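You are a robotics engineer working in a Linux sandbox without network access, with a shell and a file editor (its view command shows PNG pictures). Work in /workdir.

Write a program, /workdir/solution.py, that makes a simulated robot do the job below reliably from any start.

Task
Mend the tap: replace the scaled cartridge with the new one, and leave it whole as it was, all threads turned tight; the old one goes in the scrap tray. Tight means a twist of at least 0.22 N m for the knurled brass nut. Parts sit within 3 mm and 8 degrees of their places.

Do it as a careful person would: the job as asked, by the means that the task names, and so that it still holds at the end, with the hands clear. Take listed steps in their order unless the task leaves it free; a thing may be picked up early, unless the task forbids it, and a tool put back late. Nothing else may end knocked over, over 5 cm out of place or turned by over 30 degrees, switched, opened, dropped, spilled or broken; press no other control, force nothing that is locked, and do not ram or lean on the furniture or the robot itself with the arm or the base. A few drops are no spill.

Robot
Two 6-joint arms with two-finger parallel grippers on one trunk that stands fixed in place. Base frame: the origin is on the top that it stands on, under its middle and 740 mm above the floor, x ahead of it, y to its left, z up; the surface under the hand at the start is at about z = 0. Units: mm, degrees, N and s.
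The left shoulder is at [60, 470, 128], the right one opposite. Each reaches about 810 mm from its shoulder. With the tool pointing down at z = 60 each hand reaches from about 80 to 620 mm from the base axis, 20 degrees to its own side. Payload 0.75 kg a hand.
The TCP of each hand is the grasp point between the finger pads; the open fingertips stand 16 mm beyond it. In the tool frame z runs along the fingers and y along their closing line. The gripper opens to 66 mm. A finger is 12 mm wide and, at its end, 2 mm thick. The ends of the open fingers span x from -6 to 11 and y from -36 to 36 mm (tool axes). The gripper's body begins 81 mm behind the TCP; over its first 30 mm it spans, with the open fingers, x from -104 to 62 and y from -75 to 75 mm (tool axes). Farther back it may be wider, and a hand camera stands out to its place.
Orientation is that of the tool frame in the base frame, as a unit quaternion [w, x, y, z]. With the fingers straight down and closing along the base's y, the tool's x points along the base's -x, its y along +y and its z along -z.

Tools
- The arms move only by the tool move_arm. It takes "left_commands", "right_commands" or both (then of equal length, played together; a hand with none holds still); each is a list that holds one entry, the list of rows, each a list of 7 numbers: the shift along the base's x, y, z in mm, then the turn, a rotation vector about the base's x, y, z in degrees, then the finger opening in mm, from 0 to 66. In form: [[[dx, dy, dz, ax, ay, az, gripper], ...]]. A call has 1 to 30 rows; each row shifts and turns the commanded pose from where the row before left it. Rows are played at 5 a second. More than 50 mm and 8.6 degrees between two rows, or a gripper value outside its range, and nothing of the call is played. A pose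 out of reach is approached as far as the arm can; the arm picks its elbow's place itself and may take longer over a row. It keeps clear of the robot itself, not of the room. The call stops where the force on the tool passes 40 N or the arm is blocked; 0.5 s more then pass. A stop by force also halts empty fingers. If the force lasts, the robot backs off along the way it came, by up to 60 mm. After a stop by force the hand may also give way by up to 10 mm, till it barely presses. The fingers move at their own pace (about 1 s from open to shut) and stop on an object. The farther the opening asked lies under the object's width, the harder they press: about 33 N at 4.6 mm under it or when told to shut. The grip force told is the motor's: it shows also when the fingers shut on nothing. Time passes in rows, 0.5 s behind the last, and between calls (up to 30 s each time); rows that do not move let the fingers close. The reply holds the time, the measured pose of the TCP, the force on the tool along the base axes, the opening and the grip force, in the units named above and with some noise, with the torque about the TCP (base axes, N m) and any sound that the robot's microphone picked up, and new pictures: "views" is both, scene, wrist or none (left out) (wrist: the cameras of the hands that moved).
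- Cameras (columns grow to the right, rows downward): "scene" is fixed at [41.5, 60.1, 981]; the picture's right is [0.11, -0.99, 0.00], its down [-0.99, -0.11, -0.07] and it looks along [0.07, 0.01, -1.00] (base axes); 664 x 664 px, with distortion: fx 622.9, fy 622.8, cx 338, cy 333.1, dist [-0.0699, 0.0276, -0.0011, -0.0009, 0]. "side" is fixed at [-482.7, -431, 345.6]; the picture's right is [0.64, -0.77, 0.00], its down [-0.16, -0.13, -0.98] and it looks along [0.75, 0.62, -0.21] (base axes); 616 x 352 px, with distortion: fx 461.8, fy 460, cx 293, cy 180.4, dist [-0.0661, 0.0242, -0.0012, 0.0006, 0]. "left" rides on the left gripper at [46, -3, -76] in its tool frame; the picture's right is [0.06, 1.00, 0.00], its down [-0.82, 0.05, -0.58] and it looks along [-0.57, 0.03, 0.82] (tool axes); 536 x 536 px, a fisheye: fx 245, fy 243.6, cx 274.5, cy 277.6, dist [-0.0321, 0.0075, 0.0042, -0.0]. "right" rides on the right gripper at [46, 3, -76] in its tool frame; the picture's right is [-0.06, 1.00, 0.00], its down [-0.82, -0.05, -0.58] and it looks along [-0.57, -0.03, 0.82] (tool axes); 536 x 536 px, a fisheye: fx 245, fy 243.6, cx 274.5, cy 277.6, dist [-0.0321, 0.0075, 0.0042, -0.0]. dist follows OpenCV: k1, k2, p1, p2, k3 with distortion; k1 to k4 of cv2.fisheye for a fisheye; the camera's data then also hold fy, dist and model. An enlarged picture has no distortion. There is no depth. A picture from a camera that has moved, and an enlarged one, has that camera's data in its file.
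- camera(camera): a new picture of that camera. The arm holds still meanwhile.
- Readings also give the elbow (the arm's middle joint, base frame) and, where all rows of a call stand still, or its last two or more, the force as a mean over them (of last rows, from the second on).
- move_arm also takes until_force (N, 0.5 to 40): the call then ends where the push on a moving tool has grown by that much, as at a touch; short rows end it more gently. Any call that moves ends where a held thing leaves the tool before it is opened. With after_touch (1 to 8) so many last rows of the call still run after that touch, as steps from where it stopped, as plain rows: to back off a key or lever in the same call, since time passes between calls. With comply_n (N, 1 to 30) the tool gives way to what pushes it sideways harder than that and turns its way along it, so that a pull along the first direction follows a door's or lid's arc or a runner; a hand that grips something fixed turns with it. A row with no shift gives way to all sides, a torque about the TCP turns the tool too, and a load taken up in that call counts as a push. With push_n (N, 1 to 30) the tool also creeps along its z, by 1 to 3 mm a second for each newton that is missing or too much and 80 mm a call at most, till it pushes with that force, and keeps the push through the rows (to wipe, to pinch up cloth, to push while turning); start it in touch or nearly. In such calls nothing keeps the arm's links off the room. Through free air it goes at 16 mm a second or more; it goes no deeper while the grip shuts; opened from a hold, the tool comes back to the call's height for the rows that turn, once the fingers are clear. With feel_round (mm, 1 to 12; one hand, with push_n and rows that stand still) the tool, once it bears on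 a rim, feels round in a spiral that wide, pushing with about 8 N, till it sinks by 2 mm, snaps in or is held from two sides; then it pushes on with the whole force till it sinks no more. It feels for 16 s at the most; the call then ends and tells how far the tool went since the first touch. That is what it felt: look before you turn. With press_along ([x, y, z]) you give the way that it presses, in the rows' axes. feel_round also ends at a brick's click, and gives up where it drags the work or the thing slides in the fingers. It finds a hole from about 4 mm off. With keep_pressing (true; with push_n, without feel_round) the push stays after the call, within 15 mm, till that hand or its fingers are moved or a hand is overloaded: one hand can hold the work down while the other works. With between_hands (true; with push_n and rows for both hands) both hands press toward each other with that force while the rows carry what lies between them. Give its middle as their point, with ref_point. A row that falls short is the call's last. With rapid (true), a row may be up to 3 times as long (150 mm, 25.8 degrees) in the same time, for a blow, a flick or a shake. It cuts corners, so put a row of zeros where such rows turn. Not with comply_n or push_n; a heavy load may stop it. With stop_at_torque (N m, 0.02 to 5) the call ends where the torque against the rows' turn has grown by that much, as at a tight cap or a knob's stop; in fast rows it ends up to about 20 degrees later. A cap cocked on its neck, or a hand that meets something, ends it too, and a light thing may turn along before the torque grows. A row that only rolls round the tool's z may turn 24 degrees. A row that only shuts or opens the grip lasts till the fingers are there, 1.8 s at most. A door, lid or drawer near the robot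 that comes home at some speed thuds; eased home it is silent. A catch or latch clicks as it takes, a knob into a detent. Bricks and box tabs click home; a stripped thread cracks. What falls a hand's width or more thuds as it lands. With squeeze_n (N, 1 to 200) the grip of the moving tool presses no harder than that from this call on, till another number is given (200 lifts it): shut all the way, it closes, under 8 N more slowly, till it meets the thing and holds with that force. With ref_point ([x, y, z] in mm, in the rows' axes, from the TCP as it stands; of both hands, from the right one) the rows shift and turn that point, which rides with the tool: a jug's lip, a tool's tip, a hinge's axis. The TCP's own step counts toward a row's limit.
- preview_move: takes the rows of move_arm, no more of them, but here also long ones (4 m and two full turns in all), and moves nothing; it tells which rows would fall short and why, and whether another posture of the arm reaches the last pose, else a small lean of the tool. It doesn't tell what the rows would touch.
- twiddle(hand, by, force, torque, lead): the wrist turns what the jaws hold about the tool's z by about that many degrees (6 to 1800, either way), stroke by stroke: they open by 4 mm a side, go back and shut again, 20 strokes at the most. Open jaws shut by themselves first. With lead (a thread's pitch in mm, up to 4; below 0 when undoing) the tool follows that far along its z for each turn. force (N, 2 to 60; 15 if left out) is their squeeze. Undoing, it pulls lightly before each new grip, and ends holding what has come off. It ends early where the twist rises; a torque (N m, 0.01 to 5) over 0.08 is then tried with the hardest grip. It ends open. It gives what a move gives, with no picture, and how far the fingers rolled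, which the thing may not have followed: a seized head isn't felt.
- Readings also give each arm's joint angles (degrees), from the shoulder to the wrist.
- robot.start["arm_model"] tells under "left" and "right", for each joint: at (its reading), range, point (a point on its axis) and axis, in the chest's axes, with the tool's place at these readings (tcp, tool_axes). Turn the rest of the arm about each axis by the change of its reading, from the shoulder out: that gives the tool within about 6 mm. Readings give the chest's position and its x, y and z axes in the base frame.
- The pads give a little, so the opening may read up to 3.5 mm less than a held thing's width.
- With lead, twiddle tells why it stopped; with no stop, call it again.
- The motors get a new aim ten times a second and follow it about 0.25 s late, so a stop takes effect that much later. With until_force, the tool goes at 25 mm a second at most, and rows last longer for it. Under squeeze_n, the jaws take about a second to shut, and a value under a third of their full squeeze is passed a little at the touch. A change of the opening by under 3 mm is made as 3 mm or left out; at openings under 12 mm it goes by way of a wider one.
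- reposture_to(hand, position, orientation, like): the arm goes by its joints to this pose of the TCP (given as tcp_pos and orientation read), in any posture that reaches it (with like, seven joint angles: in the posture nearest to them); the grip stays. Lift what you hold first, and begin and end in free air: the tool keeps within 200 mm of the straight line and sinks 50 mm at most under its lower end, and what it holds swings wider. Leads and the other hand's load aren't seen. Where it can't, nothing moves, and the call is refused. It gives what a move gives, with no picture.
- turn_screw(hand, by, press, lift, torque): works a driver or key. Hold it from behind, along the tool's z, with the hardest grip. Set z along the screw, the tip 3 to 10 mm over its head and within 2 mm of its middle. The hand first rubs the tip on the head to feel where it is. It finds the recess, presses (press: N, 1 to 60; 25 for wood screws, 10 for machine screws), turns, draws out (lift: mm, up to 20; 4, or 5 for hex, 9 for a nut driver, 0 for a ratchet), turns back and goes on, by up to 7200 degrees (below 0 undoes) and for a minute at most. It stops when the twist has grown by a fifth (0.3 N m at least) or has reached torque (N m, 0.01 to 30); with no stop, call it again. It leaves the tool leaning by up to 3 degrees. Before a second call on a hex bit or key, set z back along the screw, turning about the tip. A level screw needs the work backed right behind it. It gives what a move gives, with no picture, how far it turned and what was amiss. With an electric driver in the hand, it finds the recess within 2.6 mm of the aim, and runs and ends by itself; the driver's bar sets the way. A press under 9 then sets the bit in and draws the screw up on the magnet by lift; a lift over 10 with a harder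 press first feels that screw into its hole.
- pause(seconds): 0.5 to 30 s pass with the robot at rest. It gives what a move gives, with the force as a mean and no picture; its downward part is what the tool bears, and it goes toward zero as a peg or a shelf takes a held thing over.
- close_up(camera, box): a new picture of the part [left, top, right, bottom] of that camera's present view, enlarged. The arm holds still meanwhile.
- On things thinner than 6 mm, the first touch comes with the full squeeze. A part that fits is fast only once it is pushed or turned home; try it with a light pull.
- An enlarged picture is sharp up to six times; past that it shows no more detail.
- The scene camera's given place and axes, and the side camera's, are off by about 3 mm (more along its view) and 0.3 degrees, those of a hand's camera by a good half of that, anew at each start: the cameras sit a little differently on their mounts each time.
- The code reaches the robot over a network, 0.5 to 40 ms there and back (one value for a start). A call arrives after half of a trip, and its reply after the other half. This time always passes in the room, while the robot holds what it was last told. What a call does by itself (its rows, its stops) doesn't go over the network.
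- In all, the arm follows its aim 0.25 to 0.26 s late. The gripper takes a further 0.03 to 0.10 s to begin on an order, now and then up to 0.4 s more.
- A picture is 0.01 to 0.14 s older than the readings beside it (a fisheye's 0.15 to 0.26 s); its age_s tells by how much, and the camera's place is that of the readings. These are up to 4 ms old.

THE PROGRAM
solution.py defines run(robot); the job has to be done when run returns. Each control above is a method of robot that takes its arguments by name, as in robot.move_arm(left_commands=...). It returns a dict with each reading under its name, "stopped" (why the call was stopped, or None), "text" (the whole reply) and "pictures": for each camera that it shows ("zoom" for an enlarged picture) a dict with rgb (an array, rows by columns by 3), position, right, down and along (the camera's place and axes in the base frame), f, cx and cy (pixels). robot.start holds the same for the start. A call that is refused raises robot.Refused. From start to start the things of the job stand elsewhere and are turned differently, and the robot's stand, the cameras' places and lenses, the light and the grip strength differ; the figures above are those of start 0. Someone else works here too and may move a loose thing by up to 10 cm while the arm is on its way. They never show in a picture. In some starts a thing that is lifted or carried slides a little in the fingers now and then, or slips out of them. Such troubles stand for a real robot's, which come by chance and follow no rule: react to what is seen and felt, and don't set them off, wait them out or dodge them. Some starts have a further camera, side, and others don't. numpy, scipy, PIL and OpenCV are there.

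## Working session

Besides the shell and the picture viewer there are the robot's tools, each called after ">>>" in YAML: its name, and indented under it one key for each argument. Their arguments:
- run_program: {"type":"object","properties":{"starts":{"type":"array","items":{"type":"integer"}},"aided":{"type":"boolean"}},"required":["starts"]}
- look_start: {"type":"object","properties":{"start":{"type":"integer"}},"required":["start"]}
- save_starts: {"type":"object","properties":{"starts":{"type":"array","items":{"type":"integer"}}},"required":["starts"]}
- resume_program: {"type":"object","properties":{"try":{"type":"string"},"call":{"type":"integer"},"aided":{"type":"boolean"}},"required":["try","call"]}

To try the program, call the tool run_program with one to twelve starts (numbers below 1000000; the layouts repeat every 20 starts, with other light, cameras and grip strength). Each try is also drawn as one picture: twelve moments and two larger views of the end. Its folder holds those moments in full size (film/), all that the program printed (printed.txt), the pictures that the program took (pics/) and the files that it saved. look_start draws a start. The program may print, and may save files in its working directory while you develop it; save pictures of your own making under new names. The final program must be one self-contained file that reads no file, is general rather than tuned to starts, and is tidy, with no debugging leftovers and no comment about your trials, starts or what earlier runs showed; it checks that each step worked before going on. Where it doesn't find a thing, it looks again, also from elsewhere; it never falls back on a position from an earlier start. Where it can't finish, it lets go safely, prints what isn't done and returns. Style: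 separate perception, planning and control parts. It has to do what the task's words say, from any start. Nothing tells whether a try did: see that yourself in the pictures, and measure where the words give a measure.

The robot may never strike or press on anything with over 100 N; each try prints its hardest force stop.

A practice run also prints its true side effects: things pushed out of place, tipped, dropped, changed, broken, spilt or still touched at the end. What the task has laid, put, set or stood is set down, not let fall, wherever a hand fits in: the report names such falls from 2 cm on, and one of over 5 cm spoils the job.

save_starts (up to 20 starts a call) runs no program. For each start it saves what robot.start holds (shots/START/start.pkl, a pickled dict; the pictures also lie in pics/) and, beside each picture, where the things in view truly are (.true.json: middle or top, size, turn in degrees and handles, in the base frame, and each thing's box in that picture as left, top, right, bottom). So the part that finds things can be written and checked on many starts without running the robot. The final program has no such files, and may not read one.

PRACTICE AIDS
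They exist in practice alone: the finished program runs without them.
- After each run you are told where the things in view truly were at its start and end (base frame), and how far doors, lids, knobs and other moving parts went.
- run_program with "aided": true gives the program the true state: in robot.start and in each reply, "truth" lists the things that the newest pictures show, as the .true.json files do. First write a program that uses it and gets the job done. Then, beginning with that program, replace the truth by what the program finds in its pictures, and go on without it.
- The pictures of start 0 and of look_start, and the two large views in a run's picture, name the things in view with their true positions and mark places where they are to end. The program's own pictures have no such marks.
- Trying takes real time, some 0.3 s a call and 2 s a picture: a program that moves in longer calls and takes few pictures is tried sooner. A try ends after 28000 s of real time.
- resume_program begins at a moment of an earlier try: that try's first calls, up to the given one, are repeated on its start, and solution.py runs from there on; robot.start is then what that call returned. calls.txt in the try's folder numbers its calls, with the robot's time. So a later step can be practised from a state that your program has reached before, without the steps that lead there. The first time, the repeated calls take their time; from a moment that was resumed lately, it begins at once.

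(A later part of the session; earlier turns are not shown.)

View /workdir/view/b.png

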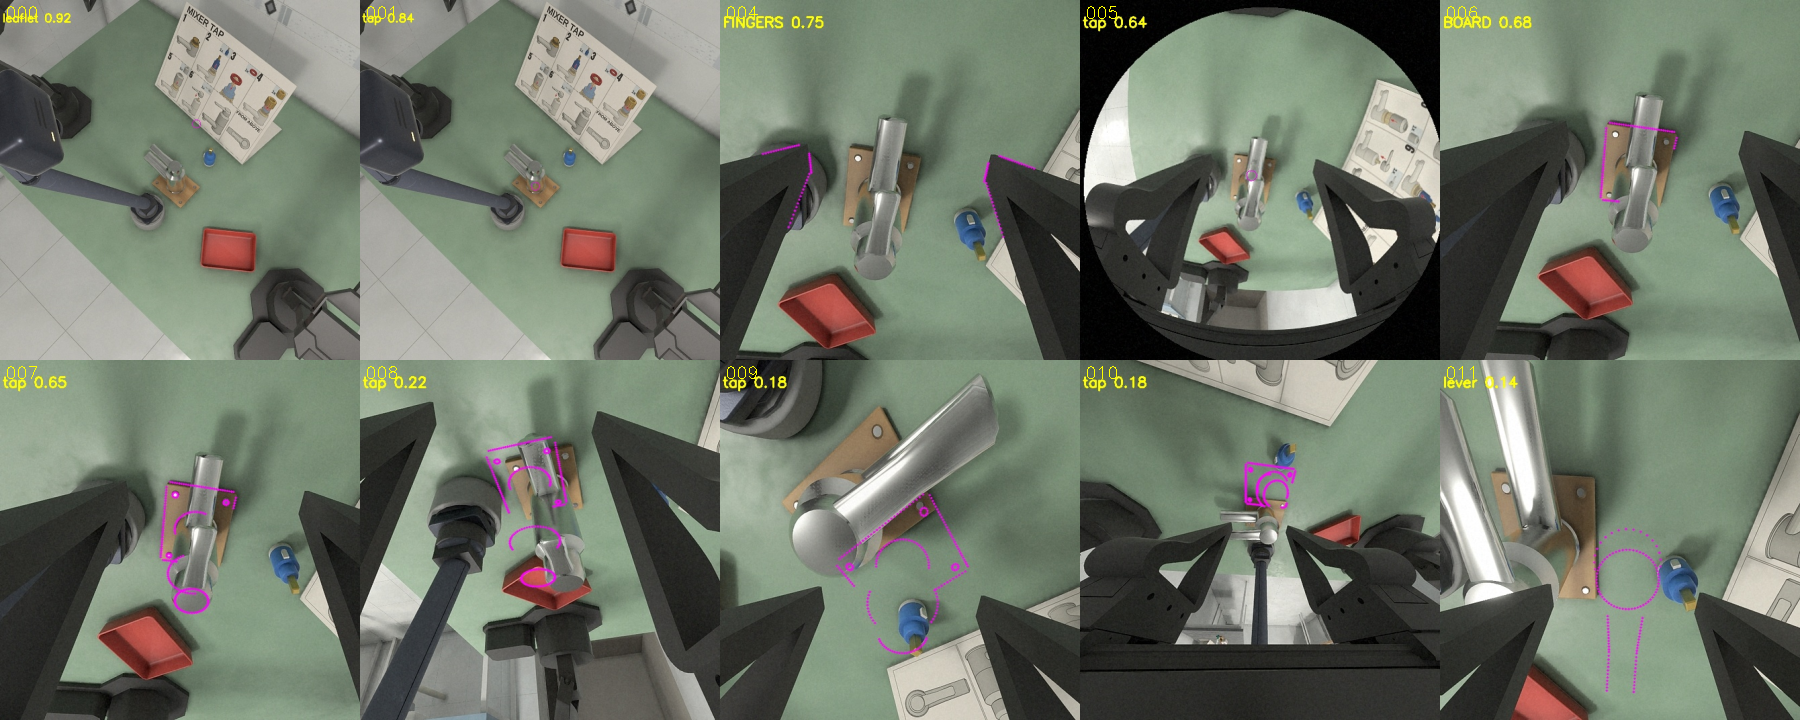

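```bash
cd /workdir; wc -l src/*.py; cat src/g1_scout.py
```

```text
   136 src/a_head.py
   226 src/c1_shapes.py
   143 src/c2_things.py
   237 src/d1_view.py
    28 src/d2_lug.py
    97 src/d3_fallen.py
   110 src/e1_arm.py
   267 src/e2_bench.py
    83 src/e3_leaning.py
   209 src/f1_hand.py
    54 src/f2_crew.py
   259 src/g1_scout.py
   405 src/g2_job.py
  2254 total
# ======================================================================================
# The job: looking for things
# ======================================================================================

FOUND, AGREED = 0.45, 0.53  # the least score of a search and the least support of a match


class Scout:
    """Takes the cameras to the things and keeps the bench's record of them up to date."""

    def __init__(self, robot, bench, crew):
        self.robot, self.bench, self.crew = robot, bench, crew
        self.tap_deviations = (7, 7, 5)  # how well the tap's x, y and yaw are known

    # Rough places, by colour

    def look_at_scene(self):
        view = View(self.robot.camera(camera="scene")["pictures"]["scene"])
        first = self.bench.scene
        view.table_colour = first.table_colour if first else table_colour(view)
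        return view

    def spot(self, view, thing, centre=(180, 0), reach=420):
        """Search a view for a thing that stands on the table: its place, or None."""
        bench = self.bench
        beneath = {thing, TRAY if thing is OLD_CARTRIDGE else None} | bench.fitted
        score, place = search(view, thing, np.array(centre), reach,
                              allowed=lambda xy: bench.heights(xy, 5, beneath) == 0)
        return place if score > FOUND else None

    def visit(self, hand, goals):
        """Take a hand to each of these poses that it can get to, and pause there."""
        for goal in goals:
            with suppress(NoWay):
                self.crew.travel(hand, goal, least=goal[2, 3])
                yield

    def look_round(self):
        """Views of the bench through the hands' cameras, from one place after another."""
        for hand in sorted(self.crew.hands, key=lambda hand: hand is not self.crew.busy):
            for _ in self.visit(hand, self.bench.lookouts(hand.arm)):
                yield hand.look()

    def hunt(self, thing):
        """Look for a thing all over the bench: from above, then through the hands' cameras."""
        self.crew.use(None)
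        for view in chain([self.look_at_scene()], self.look_round(), self.look_round()):
            place = self.spot(view, thing)
            if place is not None:
                self.bench.places[thing] = place
                return
        raise GiveUp(f"the {thing.name} is nowhere to be seen")

    def refresh(self):
        """See from above whether the tray or the new cartridge has been moved."""
        view, places = self.look_at_scene(), self.bench.places
        for thing in (TRAY, NEW_CARTRIDGE):
            if thing in places and thing not in self.bench.fitted:
                place = self.spot(view, thing, places[thing][:2, 3], 130)
                if place is not None and distance(place, places[thing]) > 25:
                    places[thing] = place

    def survey(self):
        bench, crew = self.bench, self.crew
        for hand in crew.hands:
            hand.glide(crew.home(hand), pace=30)
            hand.table_colour = table_colour(hand.look())
        bench.scene = self.look_at_scene()
        for thing in (LEAFLET, TAP, TRAY, NEW_CARTRIDGE):
            region = ((480, 150), 330) if thing is LEAFLET else ()
            place = self.spot(bench.scene, thing, *region)
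            if place is not None:
                bench.places[thing] = place
        if TAP not in bench.places:
            self.tap_deviations = (25, 25, 10)
        for thing in (TAP, TRAY, NEW_CARTRIDGE):
            if thing not in bench.places:
                self.hunt(thing)
        for part in (*COVERS, OLD_CARTRIDGE):
            bench.fit(part)
        self.calibrate(crew.nearest(bench.places[TAP]))

    # The errors of the arms

    def calibrate(self, hand):
        """Learn the errors of an arm's readings by looking at the tap from several places."""
        bench, arm = self.bench, hand.arm
        expected = bench.places[TAP]
        hand.width = OPEN
        for _ in self.visit(hand, bench.tap_lookouts(arm)):
            if arm.mount is arm.given_mount:
                hand.measure_mount()
            guess = bench.places[TAP]
            if not arm.sightings:
                score, guess = search(hand.look(), TAP, guess[:2, 3], 80)
                if score < FOUND:
                    continue
            view = hand.look(guess[:3, 3] + [0, 0, 50])
            if not arm.sightings:
                guess = match(view, BOARD, guess, spread(3, 3, 10, 3, 3, 4), bench.on_tap()).pose
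            self.sight_tap(hand, view, guess, spread(3, 3, 3, 0.7, 0.7, 1), expected)
        if not arm.sightings:
            raise Mishap("the tap cannot be made out")
        self.tap_deviations = (0.01, 0.01, 0.01)

    def make_ready(self, hand):
        if not hand.arm.sightings:
            self.calibrate(hand)

    def sight_tap(self, hand, view, guess, covariance, expected):
        bench = self.bench
        hiders = bench.on_tap() + ([(hand.load.shape, hand.load_pose)] if hand.load else [])
        seen = match(view, tap_shape(bench.fitted), guess, covariance, hiders)
        if seen.support > AGREED:
            bench.move_tap(hand.arm.calibrate(view, seen, expected, self.tap_deviations))
            hand.place(view)

    # Exact poses, by edges

    def see_on_tap(self, hand, part):
        """Measure where a part sits on the tap, with the hand over it; tell whether it is there."""
        bench, hiders = self.bench, self.bench.hiders(part)
        view = hand.look(carry(bench.seat(part), [0, 0, part.height / 2]))
        seen = match(view, part.shape, bench.places.get(part, bench.seat(part)),
                     spread(1.5, 1.5, 2, 0.3, 0.3, 2), hiders)
        if seen.support < AGREED:
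            guesses = [bench.seat(part, rise) for rise in np.arange(0, part.entry + 4, 5)]
            seen = best_match(view, part.shape, guesses, spread(2, 2, 3, 3, 3, 5), hiders)
        if seen.support > AGREED:
            bench.fitted.add(part)
            bench.places[part] = levelled(seen.pose)
        return seen.support > AGREED

    def see_on_table(self, hand, part):
        """Measure where a part stands, with the hand over its last known place."""
        known = self.bench.places[part]
        view = hand.look(carry(known, [0, 0, part.height / 2]))
        guess = search(view, part, known[:2, 3], 25, floor=known[2, 3])[1]
        if part is not LEVER:
            guess = upright(*guess[:3, 3], yaw_of(known))
        turns = (0, 30, -30) if part in CARTRIDGES else (0,)
        seen = best_match(view, part.shape, [guess @ upright(yaw=turn) for turn in turns],
                          spread(2, 2, 3, 0.5, 0.5, 7))
        if seen.support < AGREED - 0.05:
            self.bench.lose(part, known)
            raise Mishap(f"the {part.name} does not stand where it was")
        self.bench.places[part] = levelled(seen.pose)
        return view

    def read_lug(self, hand):
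        """Find how the new cartridge is turned, looking from several sides if need be."""
        bench, part = self.bench, NEW_CARTRIDGE
        for twist in (0, 110, -110, 50, -50):
            xy = bench.places[part][:2, 3]
            yaw = bench.best_yaw(hand.arm, xy, part.height + 34, {part}, twist=twist)
            self.crew.travel(hand, bench.hover(part, yaw), least=120)
            place = find_lug(self.see_on_table(hand, part), bench.places[part])
            if place is not None:
                bench.places[part] = place
                return
        raise Mishap("the lug of the new cartridge does not show")

    def see_load(self, hand):
        """Measure how the part lies in the fingers; the view, or None if it is not made out."""
        part, hiders = hand.load, self.bench.hiders(hand.load)
        view = hand.look(carry(hand.load_pose, [0, 0, part.height / 2]))
        # The part may shift along the pads and swing about the line between them.
        into_part = np.transpose([six(inverse(hand.held) @ from_six(step / 100) @ hand.held) * 100
                                  for step in np.eye(6)])
        covariance = into_part @ spread(2.5, 1, 3, 1, 4, 2) @ into_part.T
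        seen = match(view, part.shape, hand.load_pose, covariance, hiders)
        if seen.support < AGREED + 0.12:
            guesses = [hand.pose @ pose((x, 0, z), (0, swing, 0)) @ hand.held
                       for z in (0, 7, 14) for x in (0, -7, 7) for swing in (0, -15, 15)]
            seen = best_match(view, part.shape, guesses, covariance, hiders)
        if seen.support < AGREED - 0.03:
            return None
        hand.held = inverse(hand.pose) @ seen.pose
        return view

    # Parts that have slipped, fallen over or been moved

    def leads(self, part):
        """Points where a lost part may lie, the likeliest first."""
        bench = self.bench
        last, crown = bench.lost[part], np.r_[bench.places[TAP][:2, 3], 100]

        def blots(view, before=None):
            return clues(view, part, last[:2, 3], before, allowed=lambda points: (
                (bench.heights(points[..., :2], 6, {TRAY}) == 0) * (1 - bench.on_leaflet(points))))

        self.crew.use(None)
        from_above = blots(self.look_at_scene(), bench.scene)
        yield from from_above[:1]
        if bench.at_tap(last, within=130) and last[2, 3] > 60:
            yield crown
        yield from [np.r_[last[:2, 3], 20], *from_above[1:2], crown, *from_above[2:4]]
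        for view in self.look_round():
            yield from blots(view)[:2]

    def examine(self, part, point):
        """Look at a point from two sides: how much a pose there is like the part, and that pose."""
        bench, hand = self.bench, self.crew.nearest(pose(point))
        self.make_ready(hand)
        views = [hand.look(point) for _ in self.visit(hand, bench.peepholes(hand.arm, point))]
        if len(views) < 2:
            return 0.0, None
        score, placed = Likeness(views, part, point, bench.hiders(part)).find(on_tap=point[2] > 60)
        return score * bench.admits(part, placed), placed

    def locate(self, part):
        """The pose of a lost part.

        Less proof is asked where the part was last, and the more leads have been followed.
        """
        best, followed, last = (0.0, None), [], self.bench.lost[part][:3, 3]
        for point in self.leads(part):
            if all(np.linalg.norm(point - other) > 30 for other in followed):
                best = max(best, self.examine(part, point), key=SCORE)
                expected = point[2] < 60 and np.linalg.norm(point - last) < 60
                if best[0] > max(0.2 - 0.02 * len(followed) - 0.05 * expected, 0.145):
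                    return best[1]
                followed.append(point)
        raise GiveUp(f"the {part.name} is nowhere to be seen")

    def find_lost(self, part):
        """Look for a lost part. Note where it stands; if it does not stand, give its pose."""
        bench, crew = self.bench, self.crew
        tap = bench.places[TAP]
        if bench.at_tap(bench.lost[part], within=50):
            hand = crew.nearest(tap)
            yaw = bench.best_yaw(hand.arm, tap[:2, 3], 190, bench.fitted)
            crew.travel(hand, upright(*tap[:2, 3], 190, yaw) @ DOWN, least=190)
            if self.see_on_tap(hand, part):
                return None
        placed = self.locate(part)
        middle = placed @ pose(part.middle)
        place = upright(*placed[:2, 3], TRAY_FLOOR * bench.in_tray(middle), yaw_of(placed))
        if part is OLD_CARTRIDGE and bench.in_tray(middle):
            bench.places[part] = upright(*middle[:2, 3], TRAY_FLOOR)
            return None
        if tilt_of(placed) < 20 and placed[2, 3] < 12:
            hand, bench.places[part] = crew.nearest(place), place
            yaw = bench.best_yaw(hand.arm, place[:2, 3], part.height + 34, {part})
            with suppress(Mishap):
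                crew.travel(hand, bench.hover(part, yaw), least=120)
                self.see_on_table(hand, part)
                return None
        bench.lose(part, middle)
        return placed

    def see_lying(self, hand, part, placed):
        """Correct the position of a part that lies anyhow, as seen from where the hand is now."""
        middle = carry(placed, part.middle)
        seen = match(hand.look(middle), part.contour, placed, spread(3, 3, 3, 2, 2, 2),
                     self.bench.hiders(part))
        return pose((carry(seen.pose, part.middle) - middle) * (seen.support > FOUND))
```

```bash
cd /workdir; cat src/a_head.py src/c2_things.py src/d1_view.py
```

```text
"""Mend the tap.

The lever, the dome cover, the nut and the ring are taken off and stood on the table, the scaled
cartridge is set into the scrap tray, the new one is put in with its lug in the slot, and the
other parts go back in reverse order.

Lengths are in mm and angles in degrees. A pose is a 4 x 4 matrix.
"""
from contextlib import suppress
from dataclasses import dataclass, field
from functools import cached_property, partial
from itertools import chain, islice, product
from operator import itemgetter

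import cv2
import numpy as np
from scipy.optimize import least_squares
from scipy.spatial.transform import Rotation


class Mishap(Exception):
    """A step did not work out; it may be tried again."""


class NoWay(Mishap):
    """A hand cannot be brought to a place."""


class GiveUp(Exception):
    """The job cannot be finished."""


# ======================================================================================
# Geometry
# ======================================================================================

DOWN = np.diag([-1.0, 1.0, -1.0, 1.0])  # the tool with its fingers straight down, at yaw 0
STILL = np.zeros(6)  # neither a shift nor a turn
SCORE = itemgetter(0)  # by which options, each a tuple that begins with its score, are ranked


def pose(position=(0, 0, 0), turn=(0, 0, 0)):
    """The pose with this position and this rotation vector."""
    matrix = np.eye(4)
    matrix[:3, :3] = cv2.Rodrigues(np.radians(np.asarray(turn, float)))[0]
    matrix[:3, 3] = position
    return matrix


def upright(x=0.0, y=0.0, z=0.0, yaw=0.0):
    return pose((x, y, z), (0, 0, yaw))


def unit(vectors):
    return vectors / (np.linalg.norm(vectors, axis=-1, keepdims=True) + 1e-12)


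def inverse(matrix):
    return np.linalg.inv(matrix)


def carry(matrix, points):
    """Points given in the frame `matrix`, in the frame that it is given in."""
    return np.asarray(points, float) @ matrix[:3, :3].T + matrix[:3, 3]


def turn_of(matrix):
    return Rotation.from_matrix(matrix[:3, :3]).as_rotvec(degrees=True)


def six(matrix):
    """Position and rotation vector in one array."""
    return np.r_[matrix[:3, 3], turn_of(matrix)]


def from_six(values):
    return pose(values[:3], values[3:])


def step_between(start, end):
    """The shift and the turn, both in base axes, that lead from one pose to the other."""
    return np.r_[end[:3, 3] - start[:3, 3], turn_of(end[:3, :3] @ start[:3, :3].T)]


def stepped(start, step):
    end = pose(turn=step[3:]) @ start
    end[:3, 3] = start[:3, 3] + step[:3]
    return end


def yaw_of(matrix):
    """The heading of a frame, upright or pointing down, taken from its y axis."""
    return np.degrees(np.arctan2(-matrix[0, 1], matrix[1, 1]))


def tilt_of(matrix):
    return np.degrees(np.arccos(np.clip(matrix[2, 2], -1, 1)))


def lean_of(tool):
    """How far a tool is from pointing straight down."""
    return tilt_of(tool @ DOWN)


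def distance(one, other):
    """How far apart two poses are in plan."""
    return np.linalg.norm(one[:2, 3] - other[:2, 3])


def levelled(matrix):
    return upright(*matrix[:3, 3], yaw_of(matrix))


def wrap(angle, period=360.0):
    return (angle + period / 2) % period - period / 2


def circle(count):
    """Unit vectors evenly spread round the z axis."""
    angle = np.linspace(0, 2 * np.pi, count, endpoint=False)
    return np.c_[np.cos(angle), np.sin(angle), np.zeros(count)]


def spread(*deviations):
    """The covariance of independent errors of these sizes."""
    return np.diag(np.square(np.array(deviations, float)))


def frame(position, axes):
    """The pose whose x, y and z axes are the rows of `axes`, made exactly square."""
    left, _, right = np.linalg.svd(np.array(axes, float).T)
    matrix = pose(position)
    matrix[:3, :3] = left @ right
    return matrix


TRUNK = Thing("trunk", [Block(60, radius=50), Block(105, radius=35)] + [
    Block(high, radius=17, near=0.38 * (low - 95), far=170)
    for low, high in ((105, 140), (140, 180), (180, 230), (230, 800))])
TRUNK_PLACE = upright(yaw=90)
ARM_FOOT = [Block(175, radius=76)]

LEAFLET = Thing(
    "leaflet", [Block(270, half_width=210, far=400, slope=1.5),
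                Block(270, half_width=240, near=60, far=400, slope=3)],
    extent=260, yaws=range(-150, -29, 3),
    patches=[Patch(15, "white", 0.5, box(205, 0, 20)), Patch(70, "white", 0.5, box(205, 25, 45)),
             Patch(0, "white", -0.6, box(205, -30, -5)),
             Patch(40, "white", -0.4, without(box(245, 5, 35), box(215, 0, 40)))])

TRAY = Thing(
    "scrap tray", [Block(4, half_width=75, near=-55, far=55),
                   Block(30, radius=4, half_width=71, near=-51, far=51, hollow=True)],
    extent=110, yaws=range(0, 180, 4),
    patches=[Patch(28, "red", 1, box(74, -54, 54)),
             Patch(25, "red", -1, without(box(88, -68, 68), box(77, -57, 57)))])

TAP = Thing(
    "tap", [Block(12, half_width=45, near=-60, far=60), Block(80, radius=29),
            Block(80, radius=17, far=110)],
    extent=120, yaws=range(-180, 180, 6),
    patches=[Patch(8, "wood beige", 0.75,
                   without(box(44, -59, 59), annulus(0, 30), box(17, 0, 60))),
             Patch(8, "wood beige", -0.6, without(box(58, -73, 73), box(47, -62, 62))),
             Patch(68, "grey", 0.25, box(9, 65, 115))])

BOARD = Shape(rectangle(45, 60, 7.6, WARM, count=30, drop=7.2),
              [lathe([8, 58, 58.1, 80], [27, 27, 21, 21]), bar(17, 0, 125, 38, 0.2, 16)])

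HUB = turned([0, 22, 27.7], [19.5, 18, 16])
LEVER = Part(
    "lever", [Block(28, radius=20), Block(37, radius=11, far=74)], extent=86,
    yaws=range(-180, 180, 8),
    patches=[Patch(28, "grey", 0.6, annulus(0, 15)), Patch(32, "grey", 0.4, box(7, 20, 78)),
             Patch(28, "grey", -1, without(box(30, -30, 75), annulus(0, 21), box(15, 0, 80)))],
    shape=Shape([Rim(16, 27.7), Rim(20, 1, count=30)] + [line for s in (-1, 1) for line in (
                    Line((s * 9.95, 22, 26.2), (s * 8.65, 45, 27.5), (s, 0, 0)),
                    Line((s * 8.65, 47, 27.5), (s * 9.25, 78, 31.2), (s, 0, 0)))],
                [*HUB.solids, bar(8, 12, 84, 21, 0.12, 2)]),
    contour=Shape([*HUB.edges, *rectangle(8.5, 8.5, 0, ANY, count=4, share=0.7),
                   Rod((0, 20, 22.7), (0, 82, 34), (9.8, 4.8), (9, 2.6), count=20),
                   Line((-7, 84, 34), (7, 84, 34), (0, 1, 0), count=4)],
                  [*HUB.solids, bar(8, 12, 84, 19, 0.18, 2.5)]),
    colours="grey", seat=117, proud=2, entry=17, grip=18, width=36.6, grip_yaws=(90, -90),
    holds={6: 38, 12: 37})

DOME = Part(
    "dome cover", [Block(58, radius=27)], extent=42,
    patches=[Patch(53, "grey", 1, annulus(15, 25)), Patch(48, "grey", -1, annulus(31, 41))],
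    shape=Shape([Rim(27.2, 47.9), Rim(17.6, 58), Rim(13.5, 58, hole=True),
                 Rim(27.1, 0.3, count=40), wall(27.1, 5, 45)],
                [lathe([0, 47.9, 58], [27, 27, 17.6], [24, 24, 13.5])]),
    contour=turned([0, 48, 58], [27, 27, 17.6], [25, 25, 13.5]),
    colours="grey", seat=58, proud=3, entry=46, grip=42, width=51.8, holds={22: 53, 38: 53})

NUT = Part(
    "nut", [Block(32, radius=24)], extent=42,
    patches=[Patch(32, "brass wood beige", 1, annulus(14, 22)),
             Patch(32, "brass wood beige", -0.3, annulus(0, 10)),
             Patch(30, "brass wood beige", -0.8, annulus(27, 37))],
    shape=Shape([Rim(22.1, 32), Rim(23.9, 29.8), Rim(13, 32, hole=True), Rim(23.8, 1.5, count=40),
                 wall(23.8, 4, 27, count=6)],
                [lathe([0, 29.8, 32], [23.8, 23.8, 22], [19, 19, 13])]),
    contour=turned([0, 29.8, 32], [23.8, 23.8, 22], [21, 21, 13]),
    colours="brass", seat=72, proud=4, entry=26, grip=27, width=45.4, holds={15: 46})

RING = Part(
    "ring", [Block(8, radius=17.5)], extent=36,
    patches=[Patch(7, "red", 1, annulus(13, 17)), Patch(7, "red", -0.5, annulus(0, 10)),
             Patch(7, "red", -0.5, annulus(21, 28))],
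    shape=Shape([Rim(17.6, 8, RED, drop=8), Rim(12.8, 8, RED, drop=8, hole=True)],
                [lathe([0, 8], [17.6, 17.6], [12.8, 12.8])]),
    contour=turned([0, 8], [17.6, 17.6], [12.8, 12.8]),
    colours="red", seat=90, entry=18, grip=20, width=33.7, holds={5: 34})

CARTRIDGE_SOLIDS = [lathe([0, 42, 42.1, 60], [17.5, 17.5, 12, 10.6]),
                    bar(4.2, -4.2, 4.2, 70, 0, 14.5)]
LUG = Shape([Line((-2.8, y, 40), (2.8, y, 40), (0, -1, 0), count=5) for y in (-18.7, -19.6)],
            CARTRIDGE_SOLIDS)


def cartridge(name, colours, own_colours, cue):
    flats = (-4.57, 4.57)
    stem = [Line((x, y, 62), (x, y, 82), (x, y, 0), count=8) for x in flats for y in flats]
    for half, z in ((4.57, 60), (4.57, 84.3), (3.4, 86)):
        stem += rectangle(half, half, z, ANY, count=5, share=0.7)
    return Part(
        name, [Block(60, radius=18), Block(86, radius=7)], extent=42,
        patches=[Patch(42, colours, 0.4, annulus(9, 17)), Patch(14, colours, 0.4, annulus(9, 17)),
                 Patch(60, colours, 0.2, annulus(7, 12)),
                 Patch(30, colours, -0.7, annulus(24, 36))],
        shape=Shape([Rim(17.65, 42), Rim(17.65, 0.3, count=40), wall(17.65, 8, 38, cue),
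                     Rim(12.1, 42, count=30), Rim(10.7, 60, count=30), *stem], CARTRIDGE_SOLIDS),
        contour=turned([0, 42, 42.1, 60, 60.1, 86], [17.6, 17.6, 12, 11.2, 5.3, 5.3]),
        colours=own_colours, seat=48, entry=32, grip=81, width=8, grip_yaws=(0, 90, 180, -90),
        holds={18: 35, 32: 35, 53: 23})


OLD_CARTRIDGE = cartridge("scaled cartridge", "beige wood grey", "beige brass", ANY)
NEW_CARTRIDGE = cartridge("new cartridge", "blue", "blue", BLUE)
CARTRIDGES = (OLD_CARTRIDGE, NEW_CARTRIDGE)
COVERS = (LEVER, DOME, NUT, RING)  # what lies over the cartridge, from the outside in


def tap_shape(fitted):
    """The edges of the tap and its board while these parts are on it."""
    screws = [Rim(3.5, 11.2, centre=(x, y), count=10) for x in (-33, 33) for y in (-48, 48)]
    crown = [Rim(27.2, 105.9) if DOME in fitted else Rim(27, 58)]
    if LEVER in fitted:
        crown.append(Rim(16, 144.8))
    return Shape([*BOARD.edges, *screws, Rim(29, 11.7), *crown], BOARD.solids)


OPEN, SHUT = 66.0, 0.0

# The outline of the open fingers as a hand's camera sees it, in the tool frame.
FINGERS = Shape([line for s in (-1, 1) for line in (
    Line((9.1, s * 35.46, 14), (11.94, s * 41.47, 0), (1, 0, 1), DARK, count=16),
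    Line((-2.5, s * 33, 15.4), (5, s * 33, 16.2), (0, -s, 0), DARK),
    Line((-1.7, s * 33, 13), (-6.1, s * 33, -12), (0, -s, 0), DARK, count=16))])


def finger_wedges(opening):
    """For each finger: three edges that enclose it in the picture, and a point between them."""
    edges = np.array([[(13.5, 8, 0), (10, 0, 16)], [(9, -0.7, 17), (-4, -0.7, 17)],
                      [(-4, -0.7, 13), (-7, -0.7, -12)]])
    return [((edges + [0, opening / 2, 0]) * [1, s, 1], np.array([3, s * (opening / 2 + 4), 5]))
            for s in (-1, 1)]


def gripper_underside(opening):
    """Points of the gripper, in the tool frame, that have to stay over whatever is below."""
    fingers = [(x, s * (opening / 2 + y), 16 - rise) for rise in (0, 25, 50) for s in (-1, 1)
               for x in (-5 - 0.25 * rise, 9 + 0.2 * rise) for y in (0, 3 + 0.45 * rise)]
    body = [(x, y, -74) for x in np.linspace(-104, 64, 10) for y in np.linspace(-75, 75, 9)
            if abs(x) < 50 or abs(y) < 40]
    return np.vstack([fingers, body, *(circle(8) * 40 - [0, 0, back] for back in (130, 180))])


# ======================================================================================
# Perception
# ======================================================================================

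# Colours as log(red / green) and log(blue / green), counted from those of the table top.
PALETTE = {"table": (0, 0), "grey": (0.2, 0.13), "beige": (0.36, -0.02), "wood": (0.48, -0.2),
           "brass": (0.42, -0.6), "red": (1.05, 0.09), "blue": (-0.3, 0.6)}


class View:
    """A picture, and how points project into it."""

    def __init__(self, picture):
        self.rgb = picture["rgb"]
        self.pose = frame(picture["position"], [picture[k] for k in ("right", "down", "along")])
        self.focal = np.array([picture["f"], picture.get("fy", picture["f"])])
        self.centre = np.array([picture["cx"], picture["cy"]])
        self.lens, self.dist = picture.get("model"), picture.get("dist")
        self.size = np.array(self.rgb.shape[1::-1])
        self.table_colour = None
        self.blind = []  # wedges behind fingers, as inward normals of planes through the camera

    def pixels(self, local):
        """Where points that are given in the camera's frame show."""
        x, y, z = np.moveaxis(np.asarray(local, float), -1, 0)
        k = self.dist
        if self.lens == "fisheye":
            radius = np.hypot(x, y) + 1e-9
            angle = np.arctan2(radius, z)
            gain = angle * np.polyval([*k[::-1], 1], angle ** 2) / radius
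            x, y = x * gain, y * gain
        else:
            x, y = x / np.maximum(z, 1e-3), y / np.maximum(z, 1e-3)
            if self.lens:
                r2 = np.minimum(x * x + y * y, 2)
                gain = np.polyval([k[4], k[1], k[0], 1], r2)
                x, y = (x * gain + 2 * k[2] * x * y + k[3] * (r2 + 2 * x * x),
                        y * gain + 2 * k[3] * x * y + k[2] * (r2 + 2 * y * y))
        return np.stack([x, y], axis=-1) * self.focal + self.centre

    def shows(self, local):
        pixels = self.pixels(local)
        shown = (local[..., 2] > 10) & np.all((pixels > 3) & (pixels < self.size - 4), axis=-1)
        if self.lens == "fisheye":
            shown &= np.linalg.norm(pixels - self.centre, axis=-1) < self.size[0] / 2 - 8
        for normals in self.blind:
            shown &= np.any(local @ normals.T < 0, axis=-1)
        return shown

    def sample(self, image, points):
        """The values of an image where a grid of points shows; 0 where they do not."""
        local = carry(inverse(self.pose), points)
        pixels = np.where(self.shows(local)[..., None], self.pixels(local), -9)
        return cv2.remap(image, pixels.astype(np.float32), None, cv2.INTER_LINEAR)

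    @cached_property
    def smooth(self):
        return cv2.GaussianBlur(self.rgb.astype(np.float32), (0, 0), 0.7)

    @cached_property
    def chroma(self):
        """Each pixel's colour as in the palette, and the logarithm of its brightness."""
        red, green, blue = cv2.split(np.log(cv2.GaussianBlur(self.smooth, (0, 0), 0.8) + 6))
        return np.dstack([red - green, blue - green, green])

    @cached_property
    def shares(self):
        """For each colour of the palette, and for white, how much each pixel is of that colour."""
        chroma = self.chroma - self.table_colour
        miss = np.stack([np.square(chroma[..., :2] - colour).sum(axis=-1)
                         for colour in PALETTE.values()])
        weight = np.exp((miss.min(axis=0) - miss) / 0.012)
        shares = dict(zip(PALETTE, weight / weight.sum(axis=0)))
        shares["white"] = shares["grey"] * np.clip((chroma[..., 2] + 0.7) / 0.3, 0, 1)
        return shares

    def edge_maps(self, width):
        """For twelve directions: how near each pixel is to such an edge.

        An edge against the bare table counts twice.
        """
        light = np.log(cv2.GaussianBlur(self.smooth, (0, 0), 0.8) + 12)
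        bare = cv2.GaussianBlur(self.share("table"), (0, 0), 1)
        return nearness_of_edges(500 * light, width) + nearness_of_edges(100 * bare, width)

    def share(self, colours):
        return sum(self.shares[name] for name in colours.split()).astype(np.float32)


def nearness_of_edges(image, width):
    """For twelve directions: how much nearer each pixel is to such an edge than is usual there."""
    dx, dy = (np.atleast_3d(cv2.Sobel(image, cv2.CV_32F, *order)) for order in ((1, 0), (0, 1)))
    edges = cv2.Canny(dx.astype(np.int16), dy.astype(np.int16), 48, 96, L2gradient=True) > 0
    facing = np.angle(np.square(dx + 1j * dy).sum(axis=-1), deg=True) / 2
    maps = []
    for angle in range(0, 180, 15):
        others = np.uint8(~edges | (np.abs(wrap(facing - angle, 180)) > 15))
        away = np.minimum(cv2.distanceTransform(others, cv2.DIST_L2, 3), 99)
        near = np.exp(-0.5 * np.square(away / width))
        maps.append(near - 0.8 * cv2.GaussianBlur(near, (0, 0), 4 * width))
    return np.stack(maps)


def level_grid(centre, reach, step, z):
    """A square grid of points; its rows run along x and its columns along y."""
    span = step * np.arange(-int(reach / step), int(reach / step) + 1)
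    x, y = np.meshgrid(centre[0] + span, centre[1] + span, indexing="ij")
    return np.stack([x, y, np.full_like(x, z, dtype=float)], axis=-1)


def table_colour(view):
    """The commonest colour where the view shows the table before the robot."""
    colours = view.sample(view.chroma, level_grid((100, 0), 330, 5, 0)).reshape(-1, 3)
    colours = colours[colours[:, 0] < -0.05]
    if not len(colours):
        raise GiveUp("a camera does not show the table")
    colour = np.median(colours, axis=0)
    for radius in (0.2, 0.1, 0.06):
        miss = np.linalg.norm((colours - colour)[:, :2], axis=1)
        colour = np.median(colours[miss <= max(radius, miss.min())], axis=0)
    return colour


def search(view, thing, centre, reach, floor=0.0, allowed=None):
    """Where, within `reach` of `centre`, the colours fit the thing best: a score and a pose."""
    step = thing.extent / 30
    inner = level_grid((0, 0), thing.extent, step, 0)[..., :2]
    grids = [level_grid(centre, reach + thing.extent, step, floor + p.z) for p in thing.patches]
    planes = [view.sample(view.share(p.colours), grid) for p, grid in zip(thing.patches, grids)]
    places = grids[0][..., :2]
    possible = np.linalg.norm(places - centre[:2], axis=-1) <= reach
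    if allowed:
        possible &= allowed(places)
    best = (-np.inf, None)
    for yaw in thing.yaws:
        x, y = np.moveaxis(inner @ upright(yaw=yaw)[:2, :2], -1, 0)
        score = np.where(possible, 0.0, -np.inf)
        for patch, plane in zip(thing.patches, planes):
            mask = patch.region(x, y).astype(np.float32)
            score += cv2.filter2D(plane, -1, mask * (patch.weight / mask.sum()))
        peak = np.unravel_index(score.argmax(), score.shape)
        if score[peak] > best[0]:
            best = (score[peak], upright(*places[peak], floor, yaw))
    return best


@dataclass
class Match:
    """A shape fitted to a view: its pose, how sharply that is known, and how well edges agree."""
    pose: np.ndarray
    information: np.ndarray
    support: float


def edges_across(view, pixels, normals, cues, reach):
    """The four clearest edges across each outline point: their offsets and their strengths."""
    limit = int(reach.max()) + 4
    offsets = np.arange(-limit, limit + 0.1, 0.5)
    across = pixels[:, None] + offsets[:, None] * normals[:, None]
    sideways = normals[:, None, ::-1] * [-1, 1]
    profile = np.mean([cv2.remap(view.smooth, (across + k * sideways).astype(np.float32), None,
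                                 cv2.INTER_LINEAR, borderMode=cv2.BORDER_REPLICATE)
                       for k in (-1.5, 0, 1.5)], axis=0)
    light = profile.mean(axis=-1) + 12
    fall = (profile[:, :-4] - profile[:, 4:]) / cv2.blur(light, (13, 1))[:, 2:-2, None]
    dimming = fall.mean(axis=-1)
    contrast = np.sqrt(dimming ** 2 + 6 * np.square(fall - dimming[..., None]).sum(axis=-1))
    tint = (profile / light[..., None] * TINTS[cues][:, None]).sum(axis=-1)
    response = np.select([cues[:, None] == ANY, cues[:, None] == DARK], [contrast, -dimming],
                         tint[:, :-4] - tint[:, 4:]).clip(0)
    before, here, after = response[:, :-2], response[:, 1:-1], response[:, 2:]
    offsets = offsets[3:-3]
    height = here * ((here > before) & (here >= after) & (np.abs(offsets) <= reach[:, None]))
    exact = offsets + 0.25 * np.clip((before - after) / (before - 2 * here + after - 1e-9), -1, 1)
    clearest = np.argsort(-height, axis=1)[:, :4]
    exact, height = (np.take_along_axis(values, clearest, axis=1) for values in (exact, height))
    return exact, height ** 2 / (height ** 2 + 0.07 ** 2)


def measure_outline(view, shape, placed, covariance, hiders, least_reach):
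    """How the outline's points move with the pose, and the edges found across each of them."""
    to_camera = inverse(view.pose) @ placed
    hiders = [(other, inverse(where) @ placed) for other, where in hiders]
    traced = shape.outline(inverse(to_camera)[:3, 3], hiders)
    shown = view.shows(carry(to_camera, traced[0]))
    if shown.sum() < 15:
        return None
    points, tangents, outward, cues = (column[shown] for column in traced)
    pixels = view.pixels(carry(to_camera, points))

    def image_of(direction):
        return (view.pixels(carry(to_camera, points + 0.01 * direction)) - pixels) / 0.01

    normals = unit(image_of(tangents)[:, ::-1] * [-1, 1])
    normals[(image_of(outward) * normals).sum(axis=1) < 0] *= -1
    by_shift = np.stack([(image_of(axis) * normals).sum(axis=1) for axis in np.eye(3)], axis=1)
    jacobian = np.c_[by_shift, np.radians(np.cross(points, by_shift))]
    reach = np.clip(2.5 * np.sqrt((jacobian @ covariance * jacobian).sum(axis=1)), least_reach, 30)
    return jacobian, *edges_across(view, pixels, normals, cues, reach)


def agree(jacobian, offsets, strengths, so_far, prior, changes, widths):
    """Draw each trial change of pose to the edges near it; give the best, with its quality."""
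    def likelihood(width):
        miss = offsets - (changes @ jacobian.T)[..., None]
        return strengths * np.exp(-0.5 * np.square(miss / width))

    for width in widths:
        near = likelihood(width)
        weight = near / (near.sum(axis=-1, keepdims=True) + 0.15) / max(width, 1) ** 2
        information = (jacobian.T * weight.sum(axis=-1)[:, None]) @ jacobian
        pull = (weight * offsets).sum(axis=-1) @ jacobian - prior @ so_far
        changes = np.linalg.solve(information + prior, pull[..., None])[..., 0]
    support = likelihood(widths[-1]).max(axis=-1)
    total = changes + so_far
    best = np.argmax(support.sum(axis=1) - (total @ prior * total).sum(axis=1))
    return changes[best], information[best], support[best].mean()


def match(view, shape, guess, covariance, hiders=()):
    """Fit a shape to the edges in a view, from a guess of its pose that is this uncertain."""
    prior, placed = np.linalg.inv(covariance), guess
    random = np.random.default_rng(0)
    for trials, least_reach, widths in ((60, 4, (6, 5, 4, 3, 3, 2, 2, 1.5, 1.5, 1, 1)),
                                        (10, 4, (2, 2, 1.5, 1, 1, 0.8, 0.8)),
                                        (0, 2.5, (1, 1, 0.8, 0.8, 0.8))):
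        measured = measure_outline(view, shape, placed, covariance, hiders, least_reach)
        if measured is None:
            return Match(guess, np.zeros((6, 6)), 0.0)
        changes = np.vstack([np.zeros(6), random.multivariate_normal(STILL, covariance, trials)])
        change, information, support = agree(*measured, six(inverse(guess) @ placed), prior,
                                             changes, widths)
        placed = placed @ from_six(change)
        covariance = np.linalg.inv(information / 25 + prior)
    return Match(placed, information, support)
```

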